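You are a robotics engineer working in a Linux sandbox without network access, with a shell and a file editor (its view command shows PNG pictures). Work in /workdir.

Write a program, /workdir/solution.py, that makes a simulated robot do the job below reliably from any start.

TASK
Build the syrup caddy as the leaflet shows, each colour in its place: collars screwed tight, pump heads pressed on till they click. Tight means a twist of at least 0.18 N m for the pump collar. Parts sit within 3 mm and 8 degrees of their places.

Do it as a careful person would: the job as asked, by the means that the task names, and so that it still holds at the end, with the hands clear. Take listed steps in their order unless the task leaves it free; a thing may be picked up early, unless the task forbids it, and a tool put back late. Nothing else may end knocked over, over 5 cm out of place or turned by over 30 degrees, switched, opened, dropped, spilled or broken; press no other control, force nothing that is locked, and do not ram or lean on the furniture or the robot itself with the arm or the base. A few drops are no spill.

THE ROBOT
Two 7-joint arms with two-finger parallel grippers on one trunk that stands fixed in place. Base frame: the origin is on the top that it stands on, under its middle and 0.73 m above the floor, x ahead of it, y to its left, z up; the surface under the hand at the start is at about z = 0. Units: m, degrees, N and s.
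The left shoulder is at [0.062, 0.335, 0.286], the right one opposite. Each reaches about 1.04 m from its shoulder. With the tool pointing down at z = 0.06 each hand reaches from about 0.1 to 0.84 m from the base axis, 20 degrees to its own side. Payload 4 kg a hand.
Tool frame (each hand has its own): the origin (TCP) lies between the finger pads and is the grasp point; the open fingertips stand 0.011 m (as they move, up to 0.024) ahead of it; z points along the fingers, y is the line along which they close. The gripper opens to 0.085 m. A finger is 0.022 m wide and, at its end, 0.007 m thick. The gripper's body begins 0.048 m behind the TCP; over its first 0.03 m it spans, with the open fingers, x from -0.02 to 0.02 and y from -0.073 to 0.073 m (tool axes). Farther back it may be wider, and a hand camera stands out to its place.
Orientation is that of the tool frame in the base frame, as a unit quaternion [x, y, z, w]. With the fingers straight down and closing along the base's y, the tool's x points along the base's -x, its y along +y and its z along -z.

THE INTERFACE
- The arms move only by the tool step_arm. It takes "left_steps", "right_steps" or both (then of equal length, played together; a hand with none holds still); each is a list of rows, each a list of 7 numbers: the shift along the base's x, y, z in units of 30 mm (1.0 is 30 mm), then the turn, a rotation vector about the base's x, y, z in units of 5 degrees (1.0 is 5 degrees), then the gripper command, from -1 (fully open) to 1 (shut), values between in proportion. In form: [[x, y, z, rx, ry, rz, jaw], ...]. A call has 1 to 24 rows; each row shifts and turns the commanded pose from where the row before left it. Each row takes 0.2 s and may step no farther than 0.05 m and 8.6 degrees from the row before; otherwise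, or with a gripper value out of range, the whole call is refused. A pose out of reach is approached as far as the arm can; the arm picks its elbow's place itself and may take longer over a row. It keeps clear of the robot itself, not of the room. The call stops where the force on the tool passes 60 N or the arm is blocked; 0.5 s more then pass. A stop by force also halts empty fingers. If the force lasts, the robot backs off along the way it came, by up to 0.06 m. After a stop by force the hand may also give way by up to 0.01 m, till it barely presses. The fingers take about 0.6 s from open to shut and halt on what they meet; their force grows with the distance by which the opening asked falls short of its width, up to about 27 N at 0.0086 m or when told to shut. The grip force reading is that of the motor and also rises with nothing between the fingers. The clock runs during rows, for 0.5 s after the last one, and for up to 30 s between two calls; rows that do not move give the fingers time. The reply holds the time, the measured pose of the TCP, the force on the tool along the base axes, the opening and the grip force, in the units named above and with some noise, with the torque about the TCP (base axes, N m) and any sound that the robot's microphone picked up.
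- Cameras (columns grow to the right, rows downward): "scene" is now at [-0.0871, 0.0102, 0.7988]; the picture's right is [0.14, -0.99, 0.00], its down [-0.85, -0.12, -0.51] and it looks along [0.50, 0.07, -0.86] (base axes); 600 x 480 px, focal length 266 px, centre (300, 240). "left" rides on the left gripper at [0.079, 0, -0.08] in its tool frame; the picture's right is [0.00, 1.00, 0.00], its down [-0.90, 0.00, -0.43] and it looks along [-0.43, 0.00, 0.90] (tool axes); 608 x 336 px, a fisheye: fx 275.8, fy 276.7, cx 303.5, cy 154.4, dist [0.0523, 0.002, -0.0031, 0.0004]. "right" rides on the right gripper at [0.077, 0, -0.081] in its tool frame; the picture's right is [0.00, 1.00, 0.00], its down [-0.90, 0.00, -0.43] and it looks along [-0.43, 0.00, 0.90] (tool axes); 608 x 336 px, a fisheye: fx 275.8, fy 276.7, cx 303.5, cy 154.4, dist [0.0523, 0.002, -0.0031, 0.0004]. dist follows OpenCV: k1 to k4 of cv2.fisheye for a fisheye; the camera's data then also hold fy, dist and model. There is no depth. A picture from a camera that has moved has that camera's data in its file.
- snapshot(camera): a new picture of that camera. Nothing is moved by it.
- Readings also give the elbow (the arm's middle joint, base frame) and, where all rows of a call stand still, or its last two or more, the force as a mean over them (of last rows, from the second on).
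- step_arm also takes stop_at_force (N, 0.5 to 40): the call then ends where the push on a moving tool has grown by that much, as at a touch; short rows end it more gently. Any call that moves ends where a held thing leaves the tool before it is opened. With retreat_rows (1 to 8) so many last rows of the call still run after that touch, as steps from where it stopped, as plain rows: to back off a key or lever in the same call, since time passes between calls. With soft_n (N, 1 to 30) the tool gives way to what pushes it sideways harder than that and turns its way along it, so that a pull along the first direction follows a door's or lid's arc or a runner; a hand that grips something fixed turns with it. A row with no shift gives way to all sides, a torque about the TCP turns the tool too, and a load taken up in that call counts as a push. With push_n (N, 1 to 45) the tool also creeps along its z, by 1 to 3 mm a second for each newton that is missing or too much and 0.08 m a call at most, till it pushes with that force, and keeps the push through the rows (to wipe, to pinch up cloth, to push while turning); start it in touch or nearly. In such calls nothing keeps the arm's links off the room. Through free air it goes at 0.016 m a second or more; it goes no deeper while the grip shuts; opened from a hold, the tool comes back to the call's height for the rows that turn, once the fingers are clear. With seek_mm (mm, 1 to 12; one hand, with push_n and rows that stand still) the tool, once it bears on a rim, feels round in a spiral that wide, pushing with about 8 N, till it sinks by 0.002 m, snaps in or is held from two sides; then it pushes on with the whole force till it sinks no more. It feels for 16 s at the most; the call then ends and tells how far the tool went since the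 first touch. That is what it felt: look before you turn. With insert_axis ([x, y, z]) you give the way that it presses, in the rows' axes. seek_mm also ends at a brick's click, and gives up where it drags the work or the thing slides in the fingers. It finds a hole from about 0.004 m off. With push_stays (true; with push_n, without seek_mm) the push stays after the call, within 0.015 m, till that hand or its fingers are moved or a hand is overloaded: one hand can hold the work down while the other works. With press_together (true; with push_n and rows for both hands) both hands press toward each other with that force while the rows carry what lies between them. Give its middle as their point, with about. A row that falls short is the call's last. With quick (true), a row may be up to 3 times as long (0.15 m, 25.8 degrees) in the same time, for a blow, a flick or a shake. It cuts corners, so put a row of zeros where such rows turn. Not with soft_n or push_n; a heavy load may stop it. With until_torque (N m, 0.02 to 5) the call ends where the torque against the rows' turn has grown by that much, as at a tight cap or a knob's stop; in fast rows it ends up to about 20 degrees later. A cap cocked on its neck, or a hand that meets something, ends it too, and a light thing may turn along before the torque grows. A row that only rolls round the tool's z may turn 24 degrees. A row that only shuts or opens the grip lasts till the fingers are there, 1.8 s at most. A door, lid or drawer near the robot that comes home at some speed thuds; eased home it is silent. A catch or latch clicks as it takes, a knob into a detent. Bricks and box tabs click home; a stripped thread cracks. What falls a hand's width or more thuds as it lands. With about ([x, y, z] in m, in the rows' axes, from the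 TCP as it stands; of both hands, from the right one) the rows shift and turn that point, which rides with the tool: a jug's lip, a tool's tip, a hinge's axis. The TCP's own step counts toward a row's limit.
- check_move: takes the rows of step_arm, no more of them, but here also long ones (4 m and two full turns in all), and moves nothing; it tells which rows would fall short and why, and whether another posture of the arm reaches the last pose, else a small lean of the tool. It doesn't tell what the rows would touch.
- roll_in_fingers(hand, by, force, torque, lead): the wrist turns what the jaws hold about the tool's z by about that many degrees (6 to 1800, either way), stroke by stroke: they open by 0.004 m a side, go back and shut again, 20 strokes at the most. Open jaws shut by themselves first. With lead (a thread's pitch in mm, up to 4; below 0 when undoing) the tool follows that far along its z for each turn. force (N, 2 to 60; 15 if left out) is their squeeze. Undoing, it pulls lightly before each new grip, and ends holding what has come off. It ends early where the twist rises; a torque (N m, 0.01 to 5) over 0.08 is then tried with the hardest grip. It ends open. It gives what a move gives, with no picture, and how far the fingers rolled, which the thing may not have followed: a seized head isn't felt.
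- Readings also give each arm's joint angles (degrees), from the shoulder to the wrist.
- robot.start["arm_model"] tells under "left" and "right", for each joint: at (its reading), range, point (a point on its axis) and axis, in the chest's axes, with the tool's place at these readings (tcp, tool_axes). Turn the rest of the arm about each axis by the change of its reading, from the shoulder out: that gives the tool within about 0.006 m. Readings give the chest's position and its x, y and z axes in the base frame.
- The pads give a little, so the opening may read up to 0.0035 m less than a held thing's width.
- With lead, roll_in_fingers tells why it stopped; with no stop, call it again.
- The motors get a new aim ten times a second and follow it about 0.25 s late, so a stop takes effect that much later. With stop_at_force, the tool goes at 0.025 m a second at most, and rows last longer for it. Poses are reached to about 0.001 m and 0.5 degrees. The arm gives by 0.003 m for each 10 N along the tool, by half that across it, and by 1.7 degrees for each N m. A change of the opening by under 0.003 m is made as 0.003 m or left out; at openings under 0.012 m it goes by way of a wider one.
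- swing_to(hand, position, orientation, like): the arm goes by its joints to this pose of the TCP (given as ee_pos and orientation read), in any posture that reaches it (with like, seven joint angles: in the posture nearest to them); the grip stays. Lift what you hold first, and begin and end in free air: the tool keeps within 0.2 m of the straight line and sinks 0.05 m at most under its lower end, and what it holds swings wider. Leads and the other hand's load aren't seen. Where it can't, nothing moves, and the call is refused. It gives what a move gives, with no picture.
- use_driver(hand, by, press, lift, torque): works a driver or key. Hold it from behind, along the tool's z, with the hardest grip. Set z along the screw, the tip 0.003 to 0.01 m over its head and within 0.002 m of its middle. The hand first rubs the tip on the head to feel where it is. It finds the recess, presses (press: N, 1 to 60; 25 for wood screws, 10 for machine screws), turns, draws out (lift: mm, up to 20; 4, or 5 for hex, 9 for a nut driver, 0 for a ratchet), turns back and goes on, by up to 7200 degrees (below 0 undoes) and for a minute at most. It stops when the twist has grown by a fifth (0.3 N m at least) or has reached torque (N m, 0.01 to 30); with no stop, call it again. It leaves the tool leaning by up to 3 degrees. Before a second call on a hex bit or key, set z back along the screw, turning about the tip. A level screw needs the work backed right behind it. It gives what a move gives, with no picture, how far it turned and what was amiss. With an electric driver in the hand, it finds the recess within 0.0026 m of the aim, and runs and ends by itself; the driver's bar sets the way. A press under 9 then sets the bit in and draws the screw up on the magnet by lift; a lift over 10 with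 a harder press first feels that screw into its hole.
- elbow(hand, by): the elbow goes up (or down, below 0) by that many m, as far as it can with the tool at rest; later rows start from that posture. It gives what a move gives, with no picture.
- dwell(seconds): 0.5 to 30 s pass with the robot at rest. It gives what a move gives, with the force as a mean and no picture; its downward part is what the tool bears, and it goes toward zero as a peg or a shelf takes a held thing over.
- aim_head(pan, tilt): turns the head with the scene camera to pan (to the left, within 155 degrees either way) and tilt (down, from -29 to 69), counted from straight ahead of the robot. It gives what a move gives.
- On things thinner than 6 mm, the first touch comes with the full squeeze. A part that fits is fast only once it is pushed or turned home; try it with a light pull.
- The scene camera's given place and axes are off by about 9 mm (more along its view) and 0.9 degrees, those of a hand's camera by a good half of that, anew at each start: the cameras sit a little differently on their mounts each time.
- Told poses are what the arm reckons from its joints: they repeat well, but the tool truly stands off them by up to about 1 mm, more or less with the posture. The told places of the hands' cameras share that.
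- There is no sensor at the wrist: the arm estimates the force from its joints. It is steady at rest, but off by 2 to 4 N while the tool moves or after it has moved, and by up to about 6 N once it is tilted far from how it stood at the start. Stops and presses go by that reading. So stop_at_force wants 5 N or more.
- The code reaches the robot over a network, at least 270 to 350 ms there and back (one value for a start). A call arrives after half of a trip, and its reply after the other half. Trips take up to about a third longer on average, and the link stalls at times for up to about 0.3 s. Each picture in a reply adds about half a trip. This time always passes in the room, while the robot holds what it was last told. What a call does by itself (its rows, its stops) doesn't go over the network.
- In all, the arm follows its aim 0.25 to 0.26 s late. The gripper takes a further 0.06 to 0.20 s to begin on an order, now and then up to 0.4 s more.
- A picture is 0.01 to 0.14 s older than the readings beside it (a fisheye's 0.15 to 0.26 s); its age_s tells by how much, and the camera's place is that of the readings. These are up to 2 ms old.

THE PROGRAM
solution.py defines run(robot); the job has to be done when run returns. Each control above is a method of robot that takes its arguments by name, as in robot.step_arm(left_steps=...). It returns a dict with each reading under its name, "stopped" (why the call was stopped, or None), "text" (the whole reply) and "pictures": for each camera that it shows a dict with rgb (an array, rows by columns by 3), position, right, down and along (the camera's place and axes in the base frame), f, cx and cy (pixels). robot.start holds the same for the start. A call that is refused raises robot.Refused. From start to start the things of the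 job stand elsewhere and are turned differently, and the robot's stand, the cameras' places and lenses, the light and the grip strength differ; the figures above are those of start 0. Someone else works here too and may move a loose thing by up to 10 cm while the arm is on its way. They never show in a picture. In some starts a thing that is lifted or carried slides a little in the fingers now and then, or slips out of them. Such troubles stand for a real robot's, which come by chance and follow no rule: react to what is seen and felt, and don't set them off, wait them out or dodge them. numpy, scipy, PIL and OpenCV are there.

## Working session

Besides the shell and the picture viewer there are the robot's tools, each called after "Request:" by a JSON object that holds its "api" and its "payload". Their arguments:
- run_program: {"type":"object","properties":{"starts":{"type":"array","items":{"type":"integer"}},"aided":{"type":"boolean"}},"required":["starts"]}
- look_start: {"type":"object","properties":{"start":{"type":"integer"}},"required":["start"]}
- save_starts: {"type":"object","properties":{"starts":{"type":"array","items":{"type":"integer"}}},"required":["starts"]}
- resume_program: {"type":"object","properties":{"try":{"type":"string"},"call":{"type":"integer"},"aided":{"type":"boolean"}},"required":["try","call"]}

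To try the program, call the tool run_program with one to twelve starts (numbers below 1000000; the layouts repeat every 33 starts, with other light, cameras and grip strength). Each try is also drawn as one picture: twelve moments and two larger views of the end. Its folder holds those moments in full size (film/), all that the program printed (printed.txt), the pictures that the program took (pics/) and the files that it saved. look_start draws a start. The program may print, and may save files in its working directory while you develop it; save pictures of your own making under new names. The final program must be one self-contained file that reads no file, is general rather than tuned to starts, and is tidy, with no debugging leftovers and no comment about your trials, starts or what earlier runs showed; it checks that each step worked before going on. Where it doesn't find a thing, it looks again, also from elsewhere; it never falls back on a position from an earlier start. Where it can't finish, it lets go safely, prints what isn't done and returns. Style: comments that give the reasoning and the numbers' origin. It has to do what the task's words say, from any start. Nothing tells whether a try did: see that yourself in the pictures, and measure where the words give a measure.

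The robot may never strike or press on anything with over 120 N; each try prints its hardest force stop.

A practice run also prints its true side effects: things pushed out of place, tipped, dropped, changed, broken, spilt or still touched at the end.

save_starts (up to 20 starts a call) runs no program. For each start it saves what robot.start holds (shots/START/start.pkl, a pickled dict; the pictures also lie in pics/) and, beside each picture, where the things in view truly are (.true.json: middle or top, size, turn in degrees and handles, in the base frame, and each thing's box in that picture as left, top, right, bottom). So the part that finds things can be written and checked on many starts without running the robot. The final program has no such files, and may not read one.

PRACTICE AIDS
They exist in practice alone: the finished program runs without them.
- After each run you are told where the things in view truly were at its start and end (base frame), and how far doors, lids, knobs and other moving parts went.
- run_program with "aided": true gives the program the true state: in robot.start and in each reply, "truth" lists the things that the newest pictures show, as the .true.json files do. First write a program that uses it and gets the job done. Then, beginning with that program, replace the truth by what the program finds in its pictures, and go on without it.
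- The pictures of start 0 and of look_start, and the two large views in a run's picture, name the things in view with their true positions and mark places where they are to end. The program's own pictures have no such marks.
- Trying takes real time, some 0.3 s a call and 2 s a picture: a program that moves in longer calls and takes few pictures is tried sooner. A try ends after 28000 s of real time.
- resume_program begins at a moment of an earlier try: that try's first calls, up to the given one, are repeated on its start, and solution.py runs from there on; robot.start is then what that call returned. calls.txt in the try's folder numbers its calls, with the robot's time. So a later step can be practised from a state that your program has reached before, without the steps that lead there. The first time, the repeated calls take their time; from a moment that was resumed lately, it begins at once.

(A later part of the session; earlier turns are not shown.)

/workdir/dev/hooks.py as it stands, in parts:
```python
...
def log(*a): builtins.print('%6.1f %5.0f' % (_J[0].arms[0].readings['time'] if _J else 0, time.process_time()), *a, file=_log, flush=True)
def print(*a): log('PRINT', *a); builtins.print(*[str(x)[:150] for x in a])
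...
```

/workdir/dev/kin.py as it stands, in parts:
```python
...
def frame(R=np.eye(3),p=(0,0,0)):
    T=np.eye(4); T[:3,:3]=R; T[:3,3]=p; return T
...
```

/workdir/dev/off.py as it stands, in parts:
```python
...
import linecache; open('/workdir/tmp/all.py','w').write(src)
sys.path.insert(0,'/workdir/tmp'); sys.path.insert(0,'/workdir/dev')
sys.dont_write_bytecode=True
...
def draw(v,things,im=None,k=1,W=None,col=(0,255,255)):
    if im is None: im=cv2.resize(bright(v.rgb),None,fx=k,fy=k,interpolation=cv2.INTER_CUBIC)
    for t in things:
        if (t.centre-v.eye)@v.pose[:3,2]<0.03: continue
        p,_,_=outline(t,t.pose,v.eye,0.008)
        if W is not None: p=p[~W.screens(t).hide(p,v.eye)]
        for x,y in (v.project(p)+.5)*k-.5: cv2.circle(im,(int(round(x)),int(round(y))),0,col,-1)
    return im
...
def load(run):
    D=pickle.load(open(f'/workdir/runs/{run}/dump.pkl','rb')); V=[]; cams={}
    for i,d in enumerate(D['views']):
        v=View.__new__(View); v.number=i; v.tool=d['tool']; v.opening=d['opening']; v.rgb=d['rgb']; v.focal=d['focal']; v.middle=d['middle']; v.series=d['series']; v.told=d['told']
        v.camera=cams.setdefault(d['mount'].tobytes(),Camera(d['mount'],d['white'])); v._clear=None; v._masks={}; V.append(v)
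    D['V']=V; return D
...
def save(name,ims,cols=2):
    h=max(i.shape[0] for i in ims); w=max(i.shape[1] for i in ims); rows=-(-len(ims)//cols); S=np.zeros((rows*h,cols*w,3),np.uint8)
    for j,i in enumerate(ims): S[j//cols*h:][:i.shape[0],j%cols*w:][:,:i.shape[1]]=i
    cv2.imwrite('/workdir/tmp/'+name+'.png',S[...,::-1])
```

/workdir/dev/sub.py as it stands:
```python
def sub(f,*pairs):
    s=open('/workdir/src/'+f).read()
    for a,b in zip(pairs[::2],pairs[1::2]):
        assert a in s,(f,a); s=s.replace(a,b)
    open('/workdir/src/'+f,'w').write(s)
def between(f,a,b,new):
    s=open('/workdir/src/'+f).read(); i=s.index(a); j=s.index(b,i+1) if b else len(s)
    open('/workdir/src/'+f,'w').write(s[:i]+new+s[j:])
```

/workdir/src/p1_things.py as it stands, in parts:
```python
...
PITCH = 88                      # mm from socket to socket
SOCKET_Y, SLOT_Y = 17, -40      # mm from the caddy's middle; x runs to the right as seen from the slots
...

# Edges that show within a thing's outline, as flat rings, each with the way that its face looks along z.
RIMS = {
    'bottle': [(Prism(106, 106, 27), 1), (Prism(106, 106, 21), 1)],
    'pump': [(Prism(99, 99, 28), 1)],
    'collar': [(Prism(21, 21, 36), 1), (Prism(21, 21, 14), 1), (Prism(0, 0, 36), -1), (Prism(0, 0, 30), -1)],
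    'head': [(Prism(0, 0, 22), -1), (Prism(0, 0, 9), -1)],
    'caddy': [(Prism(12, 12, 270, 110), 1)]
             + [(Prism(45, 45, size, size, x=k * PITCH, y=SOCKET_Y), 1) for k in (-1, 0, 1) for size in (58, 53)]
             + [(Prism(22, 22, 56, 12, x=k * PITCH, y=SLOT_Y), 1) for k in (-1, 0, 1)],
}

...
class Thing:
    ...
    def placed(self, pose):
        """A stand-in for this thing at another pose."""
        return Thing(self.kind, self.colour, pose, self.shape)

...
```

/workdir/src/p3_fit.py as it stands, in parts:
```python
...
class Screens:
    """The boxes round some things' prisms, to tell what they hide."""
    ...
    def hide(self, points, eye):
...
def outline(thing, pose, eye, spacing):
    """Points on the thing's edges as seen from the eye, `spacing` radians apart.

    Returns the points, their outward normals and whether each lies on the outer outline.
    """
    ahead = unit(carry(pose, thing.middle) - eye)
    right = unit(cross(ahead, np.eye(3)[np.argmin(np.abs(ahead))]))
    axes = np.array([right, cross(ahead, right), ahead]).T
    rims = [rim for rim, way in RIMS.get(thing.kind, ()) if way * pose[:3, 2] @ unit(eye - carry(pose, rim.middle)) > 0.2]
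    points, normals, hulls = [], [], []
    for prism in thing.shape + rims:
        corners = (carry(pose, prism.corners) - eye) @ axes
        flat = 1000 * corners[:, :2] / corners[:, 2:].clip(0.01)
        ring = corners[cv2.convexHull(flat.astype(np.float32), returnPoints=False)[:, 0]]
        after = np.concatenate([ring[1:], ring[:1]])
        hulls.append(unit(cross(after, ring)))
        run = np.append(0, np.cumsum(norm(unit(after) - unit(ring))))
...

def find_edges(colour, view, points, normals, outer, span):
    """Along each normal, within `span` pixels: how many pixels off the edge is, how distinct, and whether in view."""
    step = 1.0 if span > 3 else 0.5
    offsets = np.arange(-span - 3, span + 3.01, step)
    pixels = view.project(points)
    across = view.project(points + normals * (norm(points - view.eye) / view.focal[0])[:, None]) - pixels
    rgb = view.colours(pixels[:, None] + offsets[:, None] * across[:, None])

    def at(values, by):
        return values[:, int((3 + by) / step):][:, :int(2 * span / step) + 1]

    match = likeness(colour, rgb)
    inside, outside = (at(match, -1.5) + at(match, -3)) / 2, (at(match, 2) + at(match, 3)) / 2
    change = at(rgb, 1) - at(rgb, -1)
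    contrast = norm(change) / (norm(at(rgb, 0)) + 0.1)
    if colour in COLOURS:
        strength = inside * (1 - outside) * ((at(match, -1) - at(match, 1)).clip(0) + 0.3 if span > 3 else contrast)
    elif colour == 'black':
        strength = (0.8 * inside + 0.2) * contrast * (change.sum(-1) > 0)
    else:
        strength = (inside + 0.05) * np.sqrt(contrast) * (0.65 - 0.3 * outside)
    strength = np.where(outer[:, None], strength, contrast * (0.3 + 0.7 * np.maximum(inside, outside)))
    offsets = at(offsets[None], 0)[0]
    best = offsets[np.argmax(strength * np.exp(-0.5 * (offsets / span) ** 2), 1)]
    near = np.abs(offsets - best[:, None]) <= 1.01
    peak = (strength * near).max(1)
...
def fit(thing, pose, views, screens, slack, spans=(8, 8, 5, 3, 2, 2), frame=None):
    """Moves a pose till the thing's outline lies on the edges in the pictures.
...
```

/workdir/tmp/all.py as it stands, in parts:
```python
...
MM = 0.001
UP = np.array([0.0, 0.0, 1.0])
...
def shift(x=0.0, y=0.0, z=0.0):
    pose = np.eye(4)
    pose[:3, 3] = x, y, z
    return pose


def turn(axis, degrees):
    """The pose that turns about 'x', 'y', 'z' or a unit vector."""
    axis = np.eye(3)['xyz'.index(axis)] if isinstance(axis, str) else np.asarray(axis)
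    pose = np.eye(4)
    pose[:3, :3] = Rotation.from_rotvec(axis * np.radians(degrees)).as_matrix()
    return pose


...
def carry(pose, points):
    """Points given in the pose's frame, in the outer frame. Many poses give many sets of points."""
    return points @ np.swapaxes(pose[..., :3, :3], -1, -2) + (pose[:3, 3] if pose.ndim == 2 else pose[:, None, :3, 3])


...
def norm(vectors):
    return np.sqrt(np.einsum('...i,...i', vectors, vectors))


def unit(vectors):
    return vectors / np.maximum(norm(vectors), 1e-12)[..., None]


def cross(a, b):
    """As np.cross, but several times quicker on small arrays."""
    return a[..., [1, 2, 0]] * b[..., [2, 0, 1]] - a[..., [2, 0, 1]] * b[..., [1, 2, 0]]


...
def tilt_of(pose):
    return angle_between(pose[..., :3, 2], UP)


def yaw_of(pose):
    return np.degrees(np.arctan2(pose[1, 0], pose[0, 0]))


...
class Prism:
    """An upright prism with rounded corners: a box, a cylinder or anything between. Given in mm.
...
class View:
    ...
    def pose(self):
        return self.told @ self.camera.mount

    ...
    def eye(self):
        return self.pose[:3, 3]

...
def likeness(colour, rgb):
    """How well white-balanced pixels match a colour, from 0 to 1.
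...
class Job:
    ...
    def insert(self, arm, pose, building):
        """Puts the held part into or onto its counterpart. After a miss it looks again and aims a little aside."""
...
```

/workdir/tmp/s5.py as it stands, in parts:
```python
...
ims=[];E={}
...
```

View /workdir/tmp/a.png

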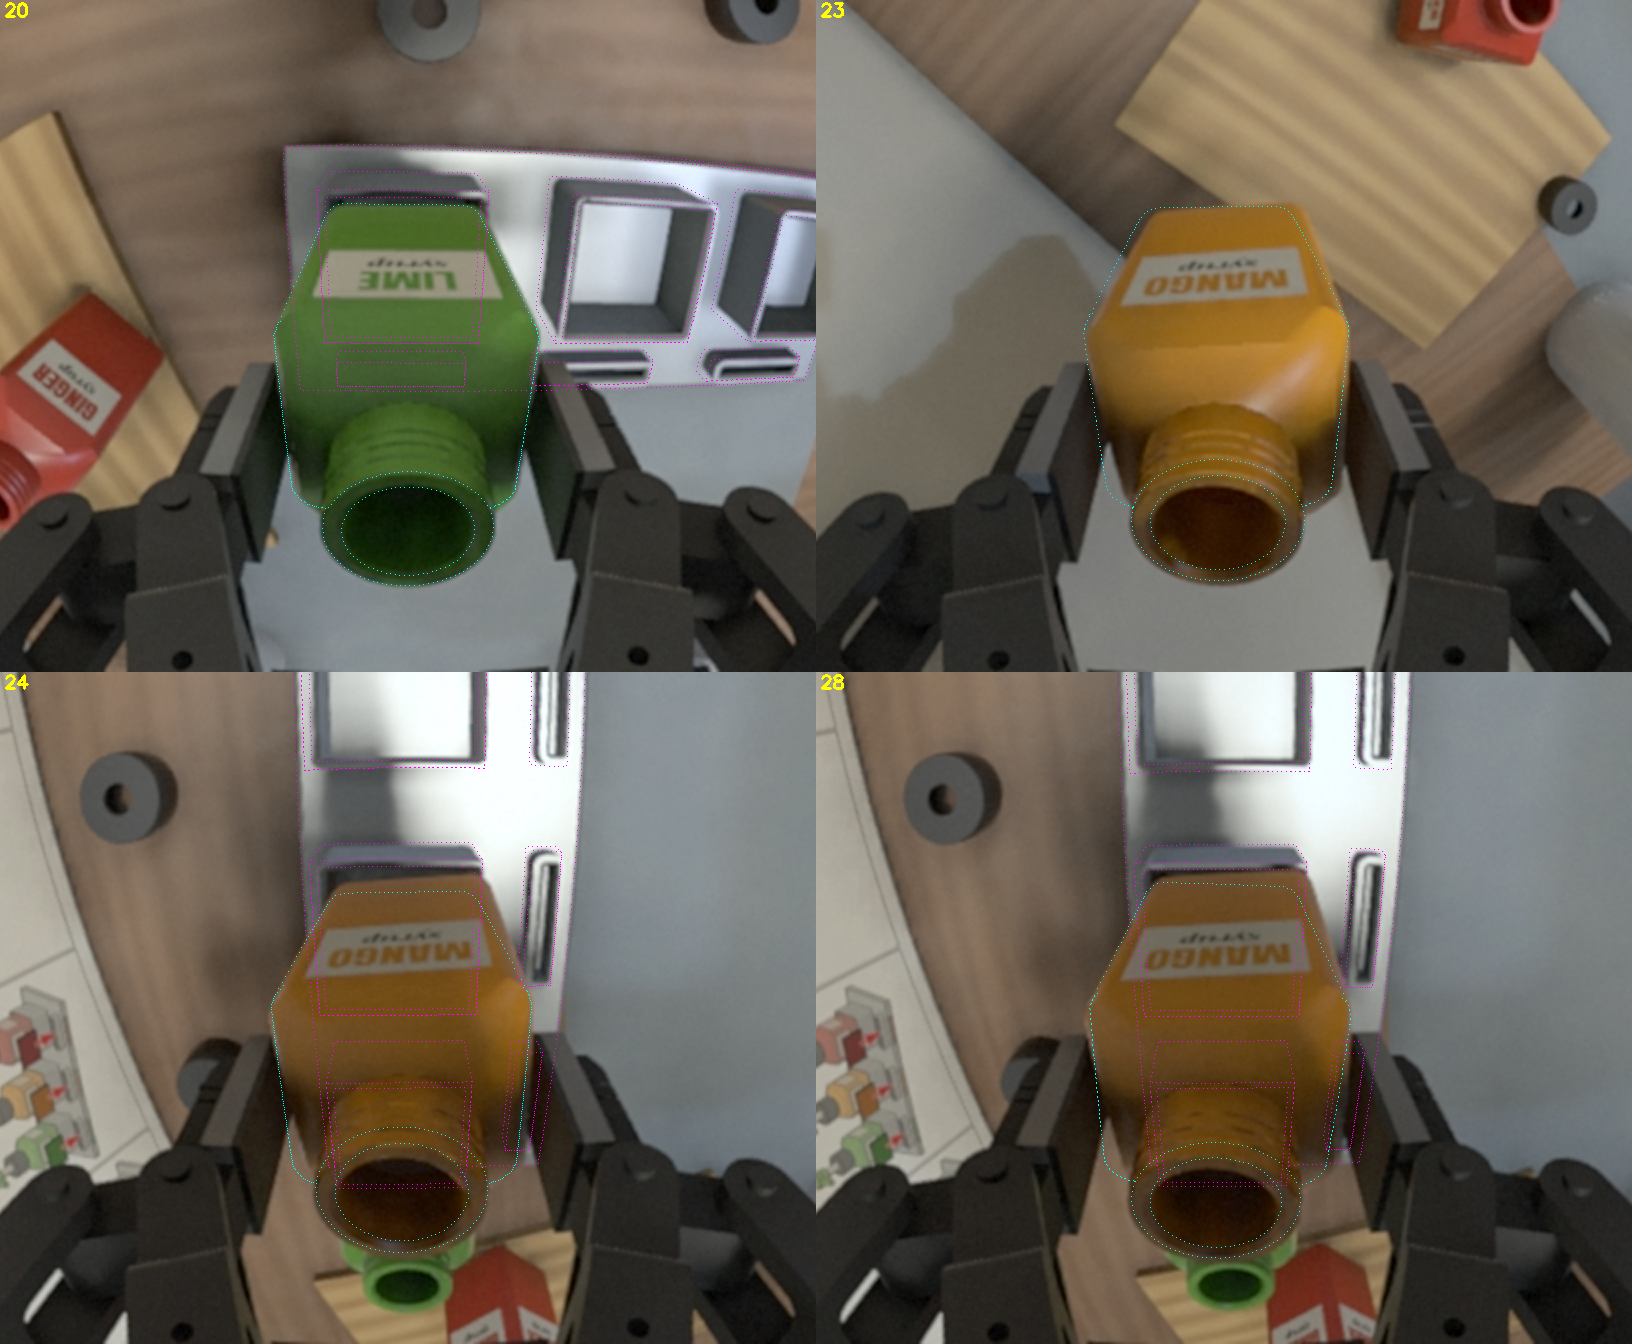

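```bash
cd /workdir; cat dev/sub.py; cat > tmp/e.py <<'EOF'
import sys; sys.path.insert(0,'/workdir/dev')
from sub import *
sub('src/p1_things.py',
"""# Edges that show within a thing's outline, as flat rings, each with the way that its face looks along z.
RIMS = {
    'bottle': [(Prism(106, 106, 27), 1), (Prism(106, 106, 21), 1)],
    'pump': [(Prism(99, 99, 28), 1)],
    'collar': [(Prism(21, 21, 36), 1), (Prism(21, 21, 14), 1), (Prism(0, 0, 36), -1), (Prism(0, 0, 30), -1)],
    'head': [(Prism(0, 0, 22), -1), (Prism(0, 0, 9), -1)],
    'caddy': [(Prism(12, 12, 270, 110), 1)]
             + [(Prism(45, 45, size, size, x=k * PITCH, y=SOCKET_Y), 1) for k in (-1, 0, 1) for size in (58, 53)]
             + [(Prism(22, 22, 56, 12, x=k * PITCH, y=SLOT_Y), 1) for k in (-1, 0, 1)],
}""",
"""# Edges that show within a thing's outline, such as mouths and labels: flat prisms, each with the way that it faces.
RIMS = {
    'bottle': [(Prism(106, 106, 27), UP), (Prism(106, 106, 21), UP)]
              + [(Prism(42, 68, 36 * abs(y), 36 * abs(x), x=25 * x, y=25 * y), (x, y, 0)) for x, y in ((1, 0), (0, 1), (-1, 0), (0, -1))],
    'pump': [(Prism(99, 99, 28), UP)],
    'collar': [(Prism(21, 21, 36), UP), (Prism(21, 21, 14), UP), (Prism(0, 0, 36), -UP), (Prism(0, 0, 30), -UP)],
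    'head': [(Prism(0, 0, 22), -UP), (Prism(0, 0, 9), -UP)],
    'caddy': [(Prism(12, 12, 270, 110), UP)]
             + [(Prism(45, 45, size, size, x=k * PITCH, y=SOCKET_Y), UP) for k in (-1, 0, 1) for size in (58, 53)]
             + [(Prism(22, 22, 56, 12, x=k * PITCH, y=SLOT_Y), UP) for k in (-1, 0, 1)],
}""")
sub('src/p3_fit.py',"if way * pose[:3, 2] @ unit(","if pose[:3, :3] @ way @ unit(")
EOF
python3 tmp/e.py; cat > tmp/a.py <<'EOF'
import sys; sys.path.insert(0,'/workdir/dev')
from off import *
D=load('010_start0'); ims=[]
for n in [20,18,24,28]:
    v=D['V'][n]; f=[f for f in D['fits'] if f[0]==n and f[1]=='bottle'][0]; t=Thing(f[1],f[2],f[3])
    p,s=fit(t,f[3],[v],Screens([]),(3,1.5,4,5,10,8),(12,12,8,8,5,3,2,2),frame=v.tool); t.pose=p
    print(n,s,tilt_of(p),yaw_of(p),t.centre*1000)
    ims.append(draw(v,[t],k=3)[150:950,500:1320])
save('a',ims)
EOF
OMP_NUM_THREADS=1 python3 tmp/a.py
```

```text
def sub(f,*pairs):
    s=open('/workdir/src/'+f).read()
    for a,b in zip(pairs[::2],pairs[1::2]):
        assert a in s,(f,a); s=s.replace(a,b)
    open('/workdir/src/'+f,'w').write(s)
def between(f,a,b,new):
    s=open('/workdir/src/'+f).read(); i=s.index(a); j=s.index(b,i+1) if b else len(s)
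    open('/workdir/src/'+f,'w').write(s[:i]+new+s[j:])
20 0.6719527431135369 0.20887374751486837 -8.526900073414378 [368.58717837 147.17787458 113.53924341]
18 0.5483156693791414 0.5619488525385763 21.319480248119113 [421.27757071 332.19962193  62.24481198]
24 0.26391225527868606 2.3719600181740645 -7.932564030663177 [352.56511158  62.25041415 110.71581808]
28 0.33560454369842163 3.0164496687797726 -8.912512583932322 [354.05378564  60.25120095 110.65808862]Traceback (most recent call last):
  File "/workdir/tmp/e.py", line 3, in <module>
    sub('src/p1_things.py',
    ~~~^^^^^^^^^^^^^^^^^^^^
    """# Edges that show within a thing's outline, as flat rings, each with the way that its face looks along z.
    ^^^^^^^^^^^^^^^^^^^^^^^^^^^^^^^^^^^^^^^^^^^^^^^^^^^^^^^^^^^^^^^^^^^^^^^^^^^^^^^^^^^^^^^^^^^^^^^^^^^^^^^^^^^^
    ...<18 lines>...
                 + [(Prism(22, 22, 56, 12, x=k * PITCH, y=SLOT_Y), UP) for k in (-1, 0, 1)],
                 ^^^^^^^^^^^^^^^^^^^^^^^^^^^^^^^^^^^^^^^^^^^^^^^^^^^^^^^^^^^^^^^^^^^^^^^^^^^
    }""")
    ^^^^^
  File "/workdir/dev/sub.py", line 2, in sub
    s=open('/workdir/src/'+f).read()
      ~~~~^^^^^^^^^^^^^^^^^^^
FileNotFoundError: [Errno 2] No such file or directory: '/workdir/src/src/p1_things.py'
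```

View /workdir/tmp/a.png

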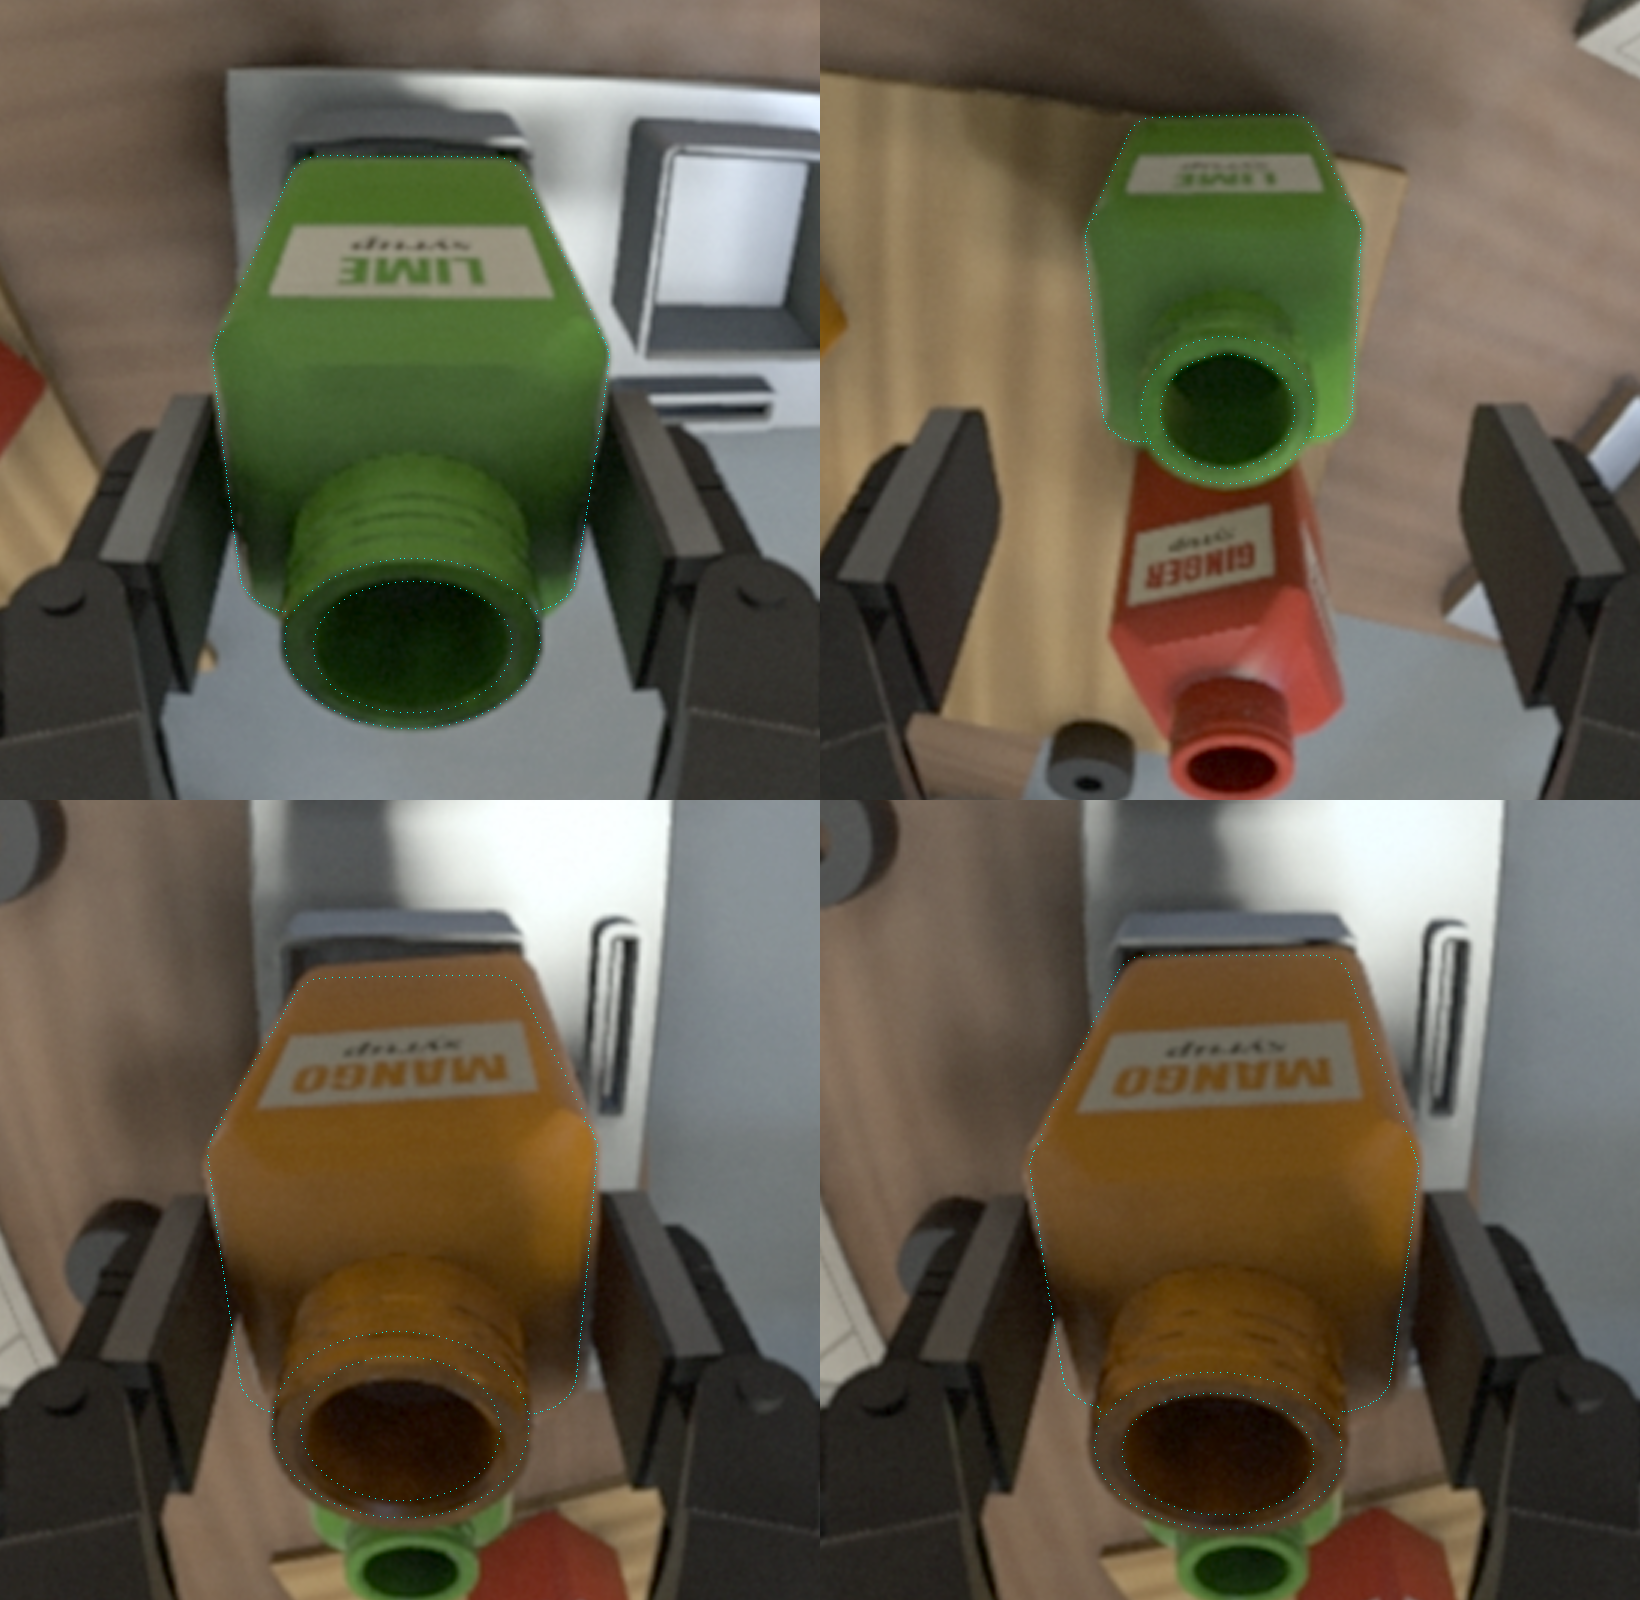

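```bash
cd /workdir; sed -i "s#'src/#'#" tmp/e.py; python3 tmp/e.py; cat > tmp/a.py <<'EOF'
import sys; sys.path.insert(0,'/workdir/dev')
from off import *
D=load('010_start0'); ims=[]
for n in [20,24]:
    v=D['V'][n]; f=[f for f in D['fits'] if f[0]==n and f[1]=='bottle'][0]; t=Thing(f[1],f[2],f[3])
    p,s=fit(t,f[3],[v],Screens([]),(3,1.5,4,5,10,8),(12,12,8,8,5,5,3,2,2),frame=v.tool); t.pose=p
    print(n,s,tilt_of(p),yaw_of(p),t.centre*1000)
    ims.append(draw(v,[t],k=2)[100:640,330:880])
    m=(255*likeness(t.colour,v.rgb/v.camera.white)).astype(np.uint8); ims.append(cv2.resize(np.dstack([m]*3),None,fx=2,fy=2)[100:640,330:880])
save('a',ims)
v=D['V'][24]; rgb=v.rgb/v.camera.white; L=np.log(rgb+.03)
for y in (103,108,115,135,160,175,200): print(y,rgb[y,300].round(2),(L[y,300,0]-L[y,300,1]).round(2),(L[y,300,1]-L[y,300,2]).round(2))
for x in range(340,356,1): print(x,rgb[125,x].round(2),(L[125,x,0]-L[125,x,1]).round(2),(L[125,x,1]-L[125,x,2]).round(2))
EOF
OMP_NUM_THREADS=1 python3 tmp/a.py
```

```text
20 0.6164343617329084 0.2954940326702181 -8.395879931806444 [368.35086686 147.19432964 113.33959236]
24 0.31193329526471486 2.0389529808557865 -6.49830422296616 [352.15061409  61.9679556  110.7677733 ]
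103 [0.35 0.26 0.21] 0.26 0.2
108 [0.49 0.32 0.18] 0.39 0.51
115 [0.48 0.31 0.14] 0.42 0.66
135 [0.51 0.47 0.42] 0.08 0.11
160 [0.51 0.3  0.06] 0.48 1.33
175 [0.49 0.3  0.08] 0.45 1.11
200 [0.36 0.2  0.04] 0.52 1.26
340 [0.57 0.46 0.37] 0.19 0.2
341 [0.56 0.4  0.26] 0.32 0.39
342 [0.56 0.35 0.17] 0.43 0.64
343 [0.56 0.34 0.14] 0.47 0.75
344 [0.58 0.36 0.16] 0.44 0.73
345 [0.57 0.37 0.17] 0.41 0.67
346 [0.57 0.37 0.21] 0.4 0.52
347 [0.58 0.39 0.24] 0.37 0.43
348 [0.58 0.4  0.27] 0.35 0.37
349 [0.58 0.41 0.3 ] 0.33 0.29
350 [0.58 0.44 0.35] 0.26 0.22
351 [0.65 0.56 0.5 ] 0.14 0.09
352 [0.78 0.75 0.75] 0.04 0.0
353 [0.84 0.86 0.88] -0.02 -0.03
354 [0.84 0.87 0.91] -0.03 -0.05
355 [0.82 0.85 0.89] -0.04 -0.05
```

View /workdir/tmp/a.png

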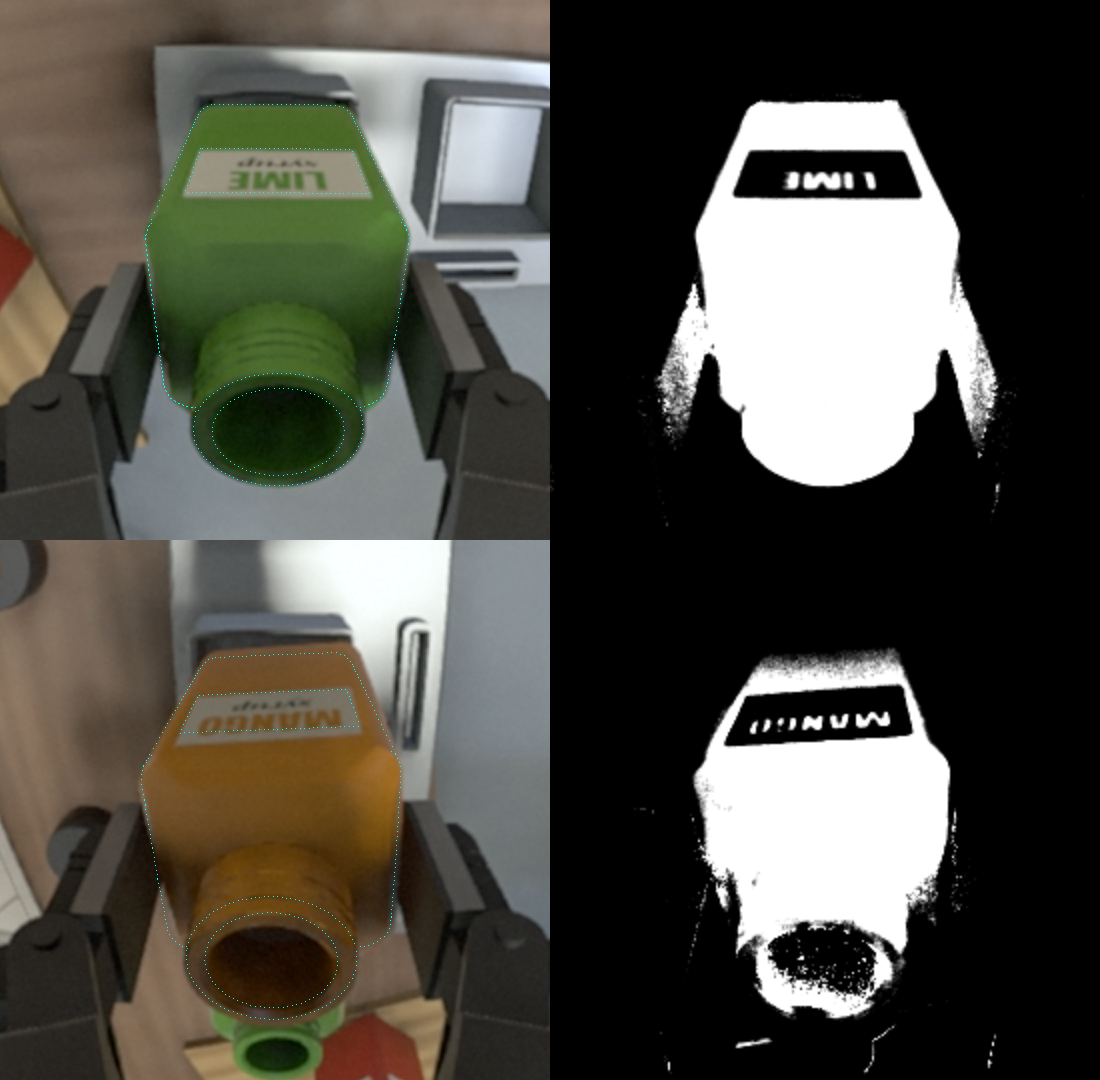

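```bash
cd /workdir; cat > tmp/e.py <<'EOF'
import sys; sys.path.insert(0,'/workdir/dev')
from sub import *
sub('p1_things.py',
"""              + [(Prism(42, 68, 36 * abs(y), 36 * abs(x), x=25 * x, y=25 * y), (x, y, 0)) for x, y in ((1, 0), (0, 1), (-1, 0), (0, -1))],""",
"""              + [(Prism(42, 69.5, 36 * abs(y), 36 * abs(x), x=25 * x, y=25 * y), (x, y, 0)) for x, y in ((1, 0), (0, 1), (-1, 0), (0, -1))],""")
between('p3_fit.py',"    rims = [rim for rim","def find_edges",'''    rims = [rim for rim, way in RIMS.get(thing.kind, ()) if pose[:3, :3] @ way @ unit(eye - carry(pose, rim.middle)) > 0.2]
    points, normals, hulls = [], [], []
    for prism in thing.shape + rims:
        corners = (carry(pose, prism.corners) - eye) @ axes
        flat = 1000 * corners[:, :2] / corners[:, 2:].clip(0.01)
        ring = corners[cv2.convexHull(flat.astype(np.float32), returnPoints=False)[:, 0]]
        after = np.concatenate([ring[1:], ring[:1]])
        hulls.append(unit(cross(after, ring)))
        run = np.append(0, np.cumsum(norm(unit(after) - unit(ring))))
        at = np.interp(np.arange(spacing / 2, run[-1], spacing), run, np.arange(len(run)))
        edge, part = at.astype(int), (at % 1)[:, None]
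        points.append(ring[edge] * (1 - part) + after[edge] * part)
        normals.append(hulls[-1][edge])
    counts = [len(some) for some in points]
    on_rim = np.repeat(np.arange(len(points)) >= len(thing.shape), counts)
    on_label = on_rim & np.repeat([prism.half[2] > 0 for prism in thing.shape + rims], counts)
    points, normals = np.concatenate(points), np.concatenate(normals)
    beside = unit(points) + 0.005 * normals
    outer = np.all([(sides @ beside.T).max(0) > 0 for sides in hulls[:len(thing.shape)]], 0)
    points = points @ axes.T + eye
    inner = ~outer & (on_rim | (thing.kind == 'caddy'))     # on bare metal every edge shows
    if thing.kind in ('caddy', 'pump'):                     # only these hide some of their own inner edges
        inner[inner] = ~Screens([thing.placed(pose)], -0.5 * MM).hide(points[inner], eye)
    keep = inner | (outer & ~on_rim)
    normals[on_label] *= -1                                 # the colour ends at a label just as at the outline
    return points[keep], normals[keep] @ axes.T, (outer | on_label)[keep]


''')
sub('p3_fit.py',"""        strength = inside * (1 - outside) * ((at(match, -1) - at(match, 1)).clip(0) + 0.3 if span > 3 else contrast)
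""","""        # Faces seen at a grazing angle are washed out, so an edge counts a little even without the colour inside it.
        strength = (SOFT + (1 - SOFT) * inside) * (1 - outside) * (contrast + DROP * (span > 3) * (at(match, -1) - at(match, 1)).clip(0))
""","def find_edges","SOFT, DROP = 0.3, 0.2\ndef find_edges")
EOF
python3 tmp/e.py; cat > tmp/a.py <<'EOF'
import sys; sys.path.insert(0,'/workdir/dev')
from off import *
D=load('010_start0'); ims=[]
for n in [20,23,24,28,31,35]:
    v=D['V'][n]; f=[f for f in D['fits'] if f[0]==n and f[1]=='bottle'][0]; t=Thing(f[1],f[2],f[3])
    p,s=fit(t,f[3],[v],Screens([]),(3,1.5,4,5,10,8),(12,12,8,8,5,5,3,2,2),frame=v.tool); t.pose=p
    print(n,s,tilt_of(p),yaw_of(p),t.centre*1000)
    ims.append(draw(v,[t],k=2)[100:640,330:880])
save('a',ims,3)
EOF
OMP_NUM_THREADS=1 python3 tmp/a.py; cat tmp/s5.py tmp/two.sh
```

```text
20 0.6451141214684109 0.5587637582846016 -8.124660462165286 [368.06174897 147.16843198 113.02820182]
23 0.5659619169542568 1.3117815112163211 49.37900231415124 [347.40106455 459.15507011 224.37369999]
24 0.43027275563343353 4.809595390068988 -5.127120396648298 [351.22611685  61.19298632 110.26465161]
28 0.544717471294319 4.311246812273033 -5.103780813646393 [353.6766069   60.63506948 109.55469234]
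31 0.5566446372397131 4.138643874877899 -2.9418340223233708 [353.51459713  60.06279846 111.14057764]
35 0.5754884619281696 5.305774207076258 -0.4394005626821761 [352.69770865  61.67935756 111.42807579]
import sys; sys.path.insert(0,'/workdir/dev')
from off import *
ims=[];E={}
for n in [int(a) for a in sys.argv[1:]] or sorted(RUNS):
    V,sp=views_of(n); W=World(); W.views=V; t=time.time()
    W.read_leaflet(sp); W.map_room()
    c=Thing('caddy','metal'); c.pose,sh=W.find_caddy(c,V); W.things.append(c); t=time.time()
    parts=[Thing('bottle',k) for k in COLOURS]+[Thing('pump','white') for k in COLOURS]+[Thing('head',k) for k in COLOURS]+[Thing('plate',k) for k in COLOURS]+[Thing('collar','black') for k in COLOURS]
    out=[]
    for p in parts:
        p.pose,sh=(W.find_pump if p.kind=='pump' else W.find_part)(p,V)
        if p.pose is None: out.append(f'{p} NONE'); continue
        W.things.append(p)
        if p.kind=='pump': W.things.append(Thing('tube','grey',p.pose.copy()))
        if p.kind=='plate': W.things.append(Thing('stand','black',p.pose.copy()))
        e,dy,ti,tt=err(p,ALLT[n]); E.setdefault(p.kind,[]).append(np.r_[e,dy,ti-tt,sh])
        if norm(e)>5.5 or abs(dy)>8 or abs(ti-tt)>10:
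            out.append(f'{p} e{e.round(0)} dy{dy:.0f} tilt {ti:.0f}/{tt} sh{sh:.2f}')
            for v in W.best_views(p,p.centre,V,2): im=crop(v,p,W,k=3,r=35) if p.kind!='bottle' else crop(v,p,W,k=1,r=105); cv2.putText(im,f'{n} {p}',(2,12),0,.45,(255,255,0)); ims.append(im)
    print(n,round(time.time()-t,1),' | '.join(out))
for k in E: A=np.array(E[k]); print(k,'med',np.median(A,0).round(2),'mad',np.median(abs(A-np.median(A,0)),0).round(2),'min share',np.sort(A[:,5])[:4].round(2))
if ims: sheet(ims[:32],8,'tmp/a%s.png'%(sys.argv[1] if sys.argv[1:] else ''))
export OMP_NUM_THREADS=1 OPENBLAS_NUM_THREADS=1
python3 $1 0 1 2 4 5 6 8 11 > tmp/o1 2>&1 & python3 $1 12 13 15 20 24 27 29 30 > tmp/o2 2>&1; wait; cat tmp/o1 tmp/o2
```

View /workdir/tmp/a.png

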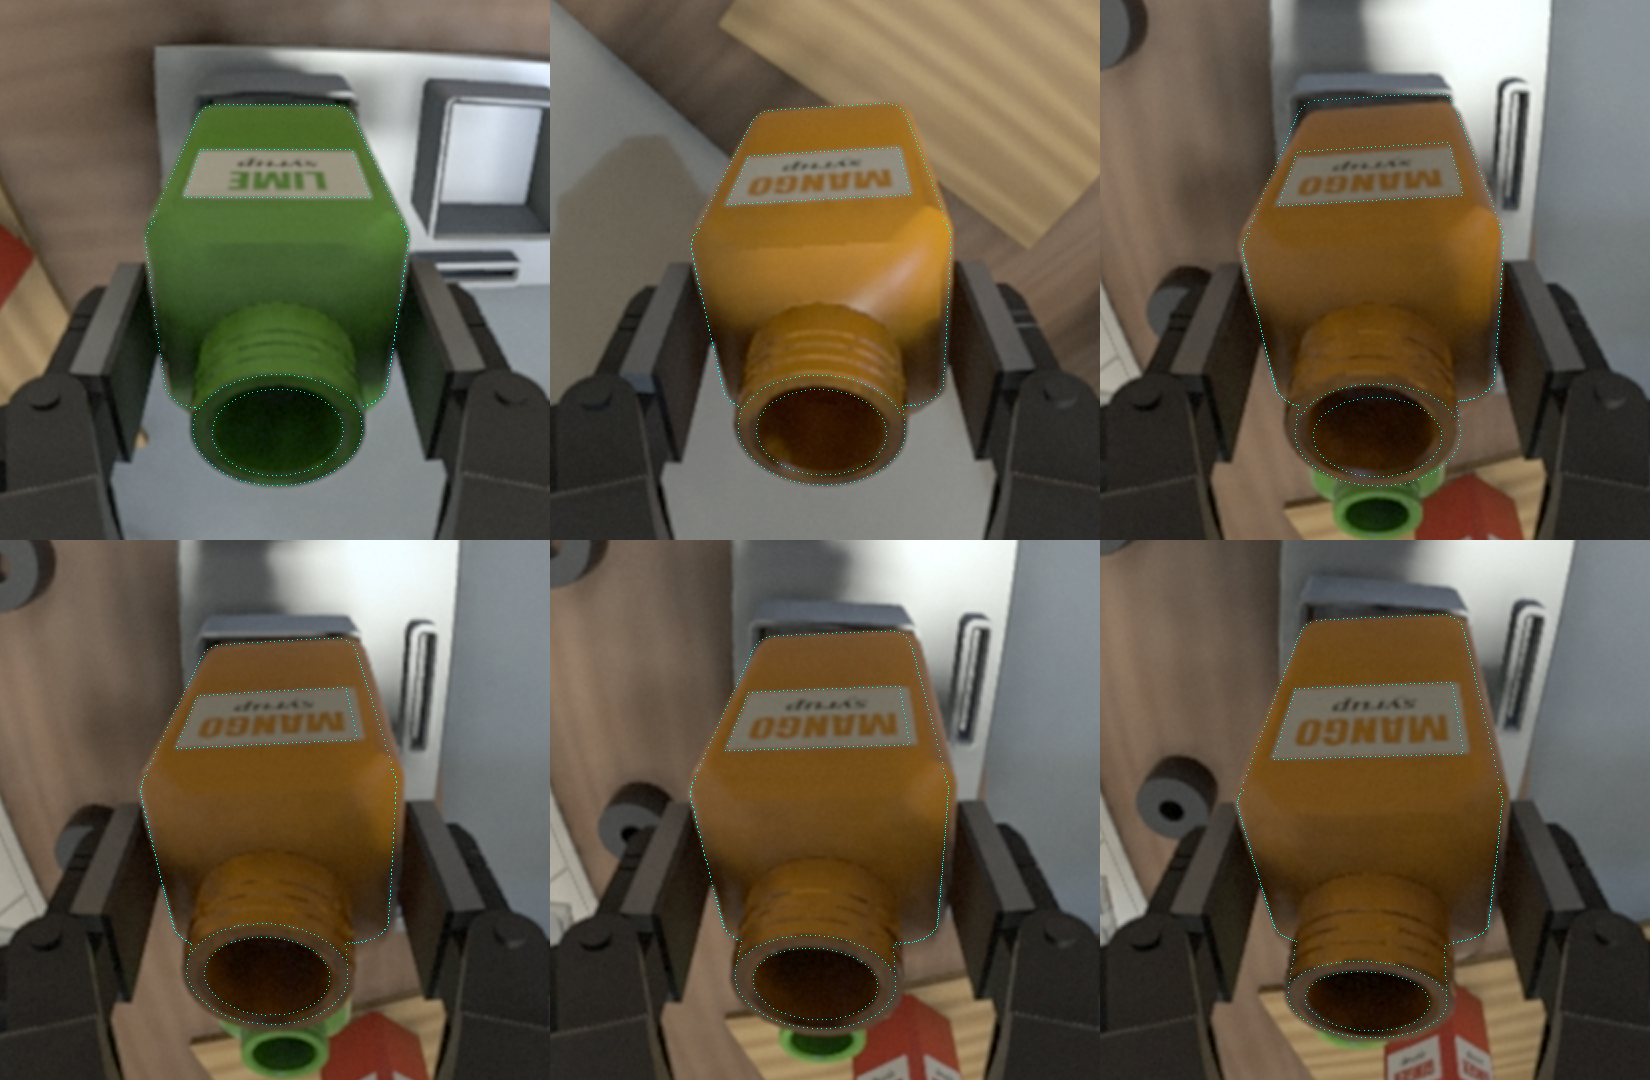

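```bash
cd /workdir; cat >> src/p3_fit.py <<'EOF'


def search(thing, pose, view, screens, slack, frame=None, tries=16):
    """As fit, for one close picture. Edges lie near each other there, so it also tries from starts round the best so far."""
    axes = np.eye(3) if frame is None else frame[:3, :3]
    best = fit(thing, pose, [view], screens, slack, (12, 8, 5, 5, 3, 2), frame)
    for k, figures in enumerate(np.random.default_rng(0).normal(size=(tries, 6)) * slack):
        start, figures = (pose, figures) if k < tries / 2 else (best[0], figures / 3)
        centre, spin = carry(start, thing.middle), axes @ figures[3:]
        start = shift(*centre + axes @ figures[:3] * MM) @ turn(unit(spin), norm(spin)) @ shift(*-centre) @ start
        best = max(best, fit(thing, start, [view], screens, slack, (12, 8, 5, 5, 3, 2)[2 * (k >= tries / 2):], frame), key=lambda found: found[1])
    return best
EOF
cat > tmp/a.py <<'EOF'
import sys; sys.path.insert(0,'/workdir/dev')
from off import *
D=load('010_start0'); ims=[]
for n in [20,23,24,28,31,35]:
    v=D['V'][n]; f=[f for f in D['fits'] if f[0]==n and f[1]=='bottle'][0]; t=Thing(f[1],f[2],f[3]); t0=time.time()
    p,s=search(t,f[3],v,Screens([]),(3,1.5,4,4,8,6),frame=v.tool); t.pose=p
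    print(n,s,tilt_of(p),yaw_of(p),t.centre*1000,time.time()-t0)
    ims.append(draw(v,[t],k=2)[100:640,330:880])
save('a',ims,3)
EOF
OMP_NUM_THREADS=1 python3 tmp/a.py; sed -i 's/(W.find_pump if p.kind==.pump. else W.find_part)/W.find_part/; s/^if ims.*//' tmp/s5.py; sh tmp/two.sh tmp/s5.py
```

```text
20 0.6472626575646264 0.7936925950612462 -8.226261093636639 [367.92978937 146.94341744 112.91596576] 0.44371962547302246
23 0.6064114488111662 2.469280990514069 49.85816628300843 [346.77461007 458.53490181 224.14341084] 0.4579887390136719
24 0.5337921054903979 3.878247238783004 -4.4039242793473505 [351.62105691  62.99606411 107.91315107] 0.45232200622558594
28 0.5589133739691831 4.513049978777422 -5.044380443922044 [353.16641851  60.65629123 109.69296011] 0.45189809799194336
31 0.5823076672357551 4.659190820695955 -3.0656326534053604 [352.75929923  60.04462253 111.30757219] 0.47560596466064453
35 0.5912399974957381 5.366632075474514 -0.3621839202530967 [352.55427126  61.7189194  111.35929548] 0.4516773223876953
0 16.2 
1 20.7 mango bottle e[ 2.  7. -2.] dy0 tilt 93/88 sh0.47
2 20.2 
4 21.5 mango head e[  2. -26.  -1.] dy-168 tilt 0/0 sh0.58
5 18.0 mango plate e[4. 3. 0.] dy23 tilt 0/0 sh0.33
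6 18.1 
8 15.1 
11 20.6 mango bottle e[-30. -10.   1.] dy0 tilt 88/88 sh0.29
bottle med [-0.03 -0.15  1.2   0.    0.3   0.65] mad [0.52 0.62 0.55 0.19 0.17 0.04] min share [0.29 0.47 0.56 0.58]
pump med [0.16 0.08 0.33 0.   0.14 0.76] mad [0.67 0.6  0.11 0.   0.06 0.03] min share [0.66 0.66 0.67 0.68]
head med [-0.28 -0.56 -0.58 -0.02  0.1   0.67] mad [0.48 0.74 0.23 0.64 0.02 0.03] min share [0.57 0.58 0.6  0.64]
plate med [0.07 0.13 0.04 0.11 0.13 0.6 ] mad [0.86 0.9  0.06 0.9  0.06 0.05] min share [0.33 0.47 0.5  0.51]
collar med [-0.    0.01 -0.63  0.    0.12  0.64] mad [0.47 0.5  0.29 0.   0.07 0.04] min share [0.48 0.48 0.49 0.5 ]
12 16.0 
13 18.7 mango plate e[6. 3. 0.] dy21 tilt 0/0 sh0.35
15 18.1 ginger head e[-2. -2. -3.] dy-2 tilt 10/0 sh0.60
20 14.2 
24 16.3 
27 16.9 ginger bottle e[-5.  4.  1.] dy-0 tilt 0/0 sh0.58 | black collar e[ 6. 11. -9.] dy0 tilt 0/0 sh0.56
29 16.8 
30 18.0 
bottle med [0.84 0.32 1.19 0.   0.3  0.66] mad [0.75 0.78 0.41 0.34 0.09 0.03] min share [0.58 0.58 0.58 0.58]
pump med [ 0.32 -0.31  0.31  0.    0.11  0.76] mad [0.98 0.65 0.2  0.   0.04 0.03] min share [0.69 0.69 0.71 0.71]
head med [ 0.26 -1.1  -0.66  0.    0.09  0.68] mad [0.82 0.82 0.38 0.85 0.05 0.04] min share [0.53 0.56 0.6  0.6 ]
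plate med [ 0.71 -0.16 -0.03  0.03  0.09  0.57] mad [0.78 0.72 0.07 1.25 0.04 0.03] min share [0.35 0.45 0.47 0.52]
collar med [ 0.64 -0.21 -0.86  0.    0.1   0.63] mad [0.36 0.34 0.33 0.   0.07 0.03] min share [0.41 0.49 0.54 0.56]
```

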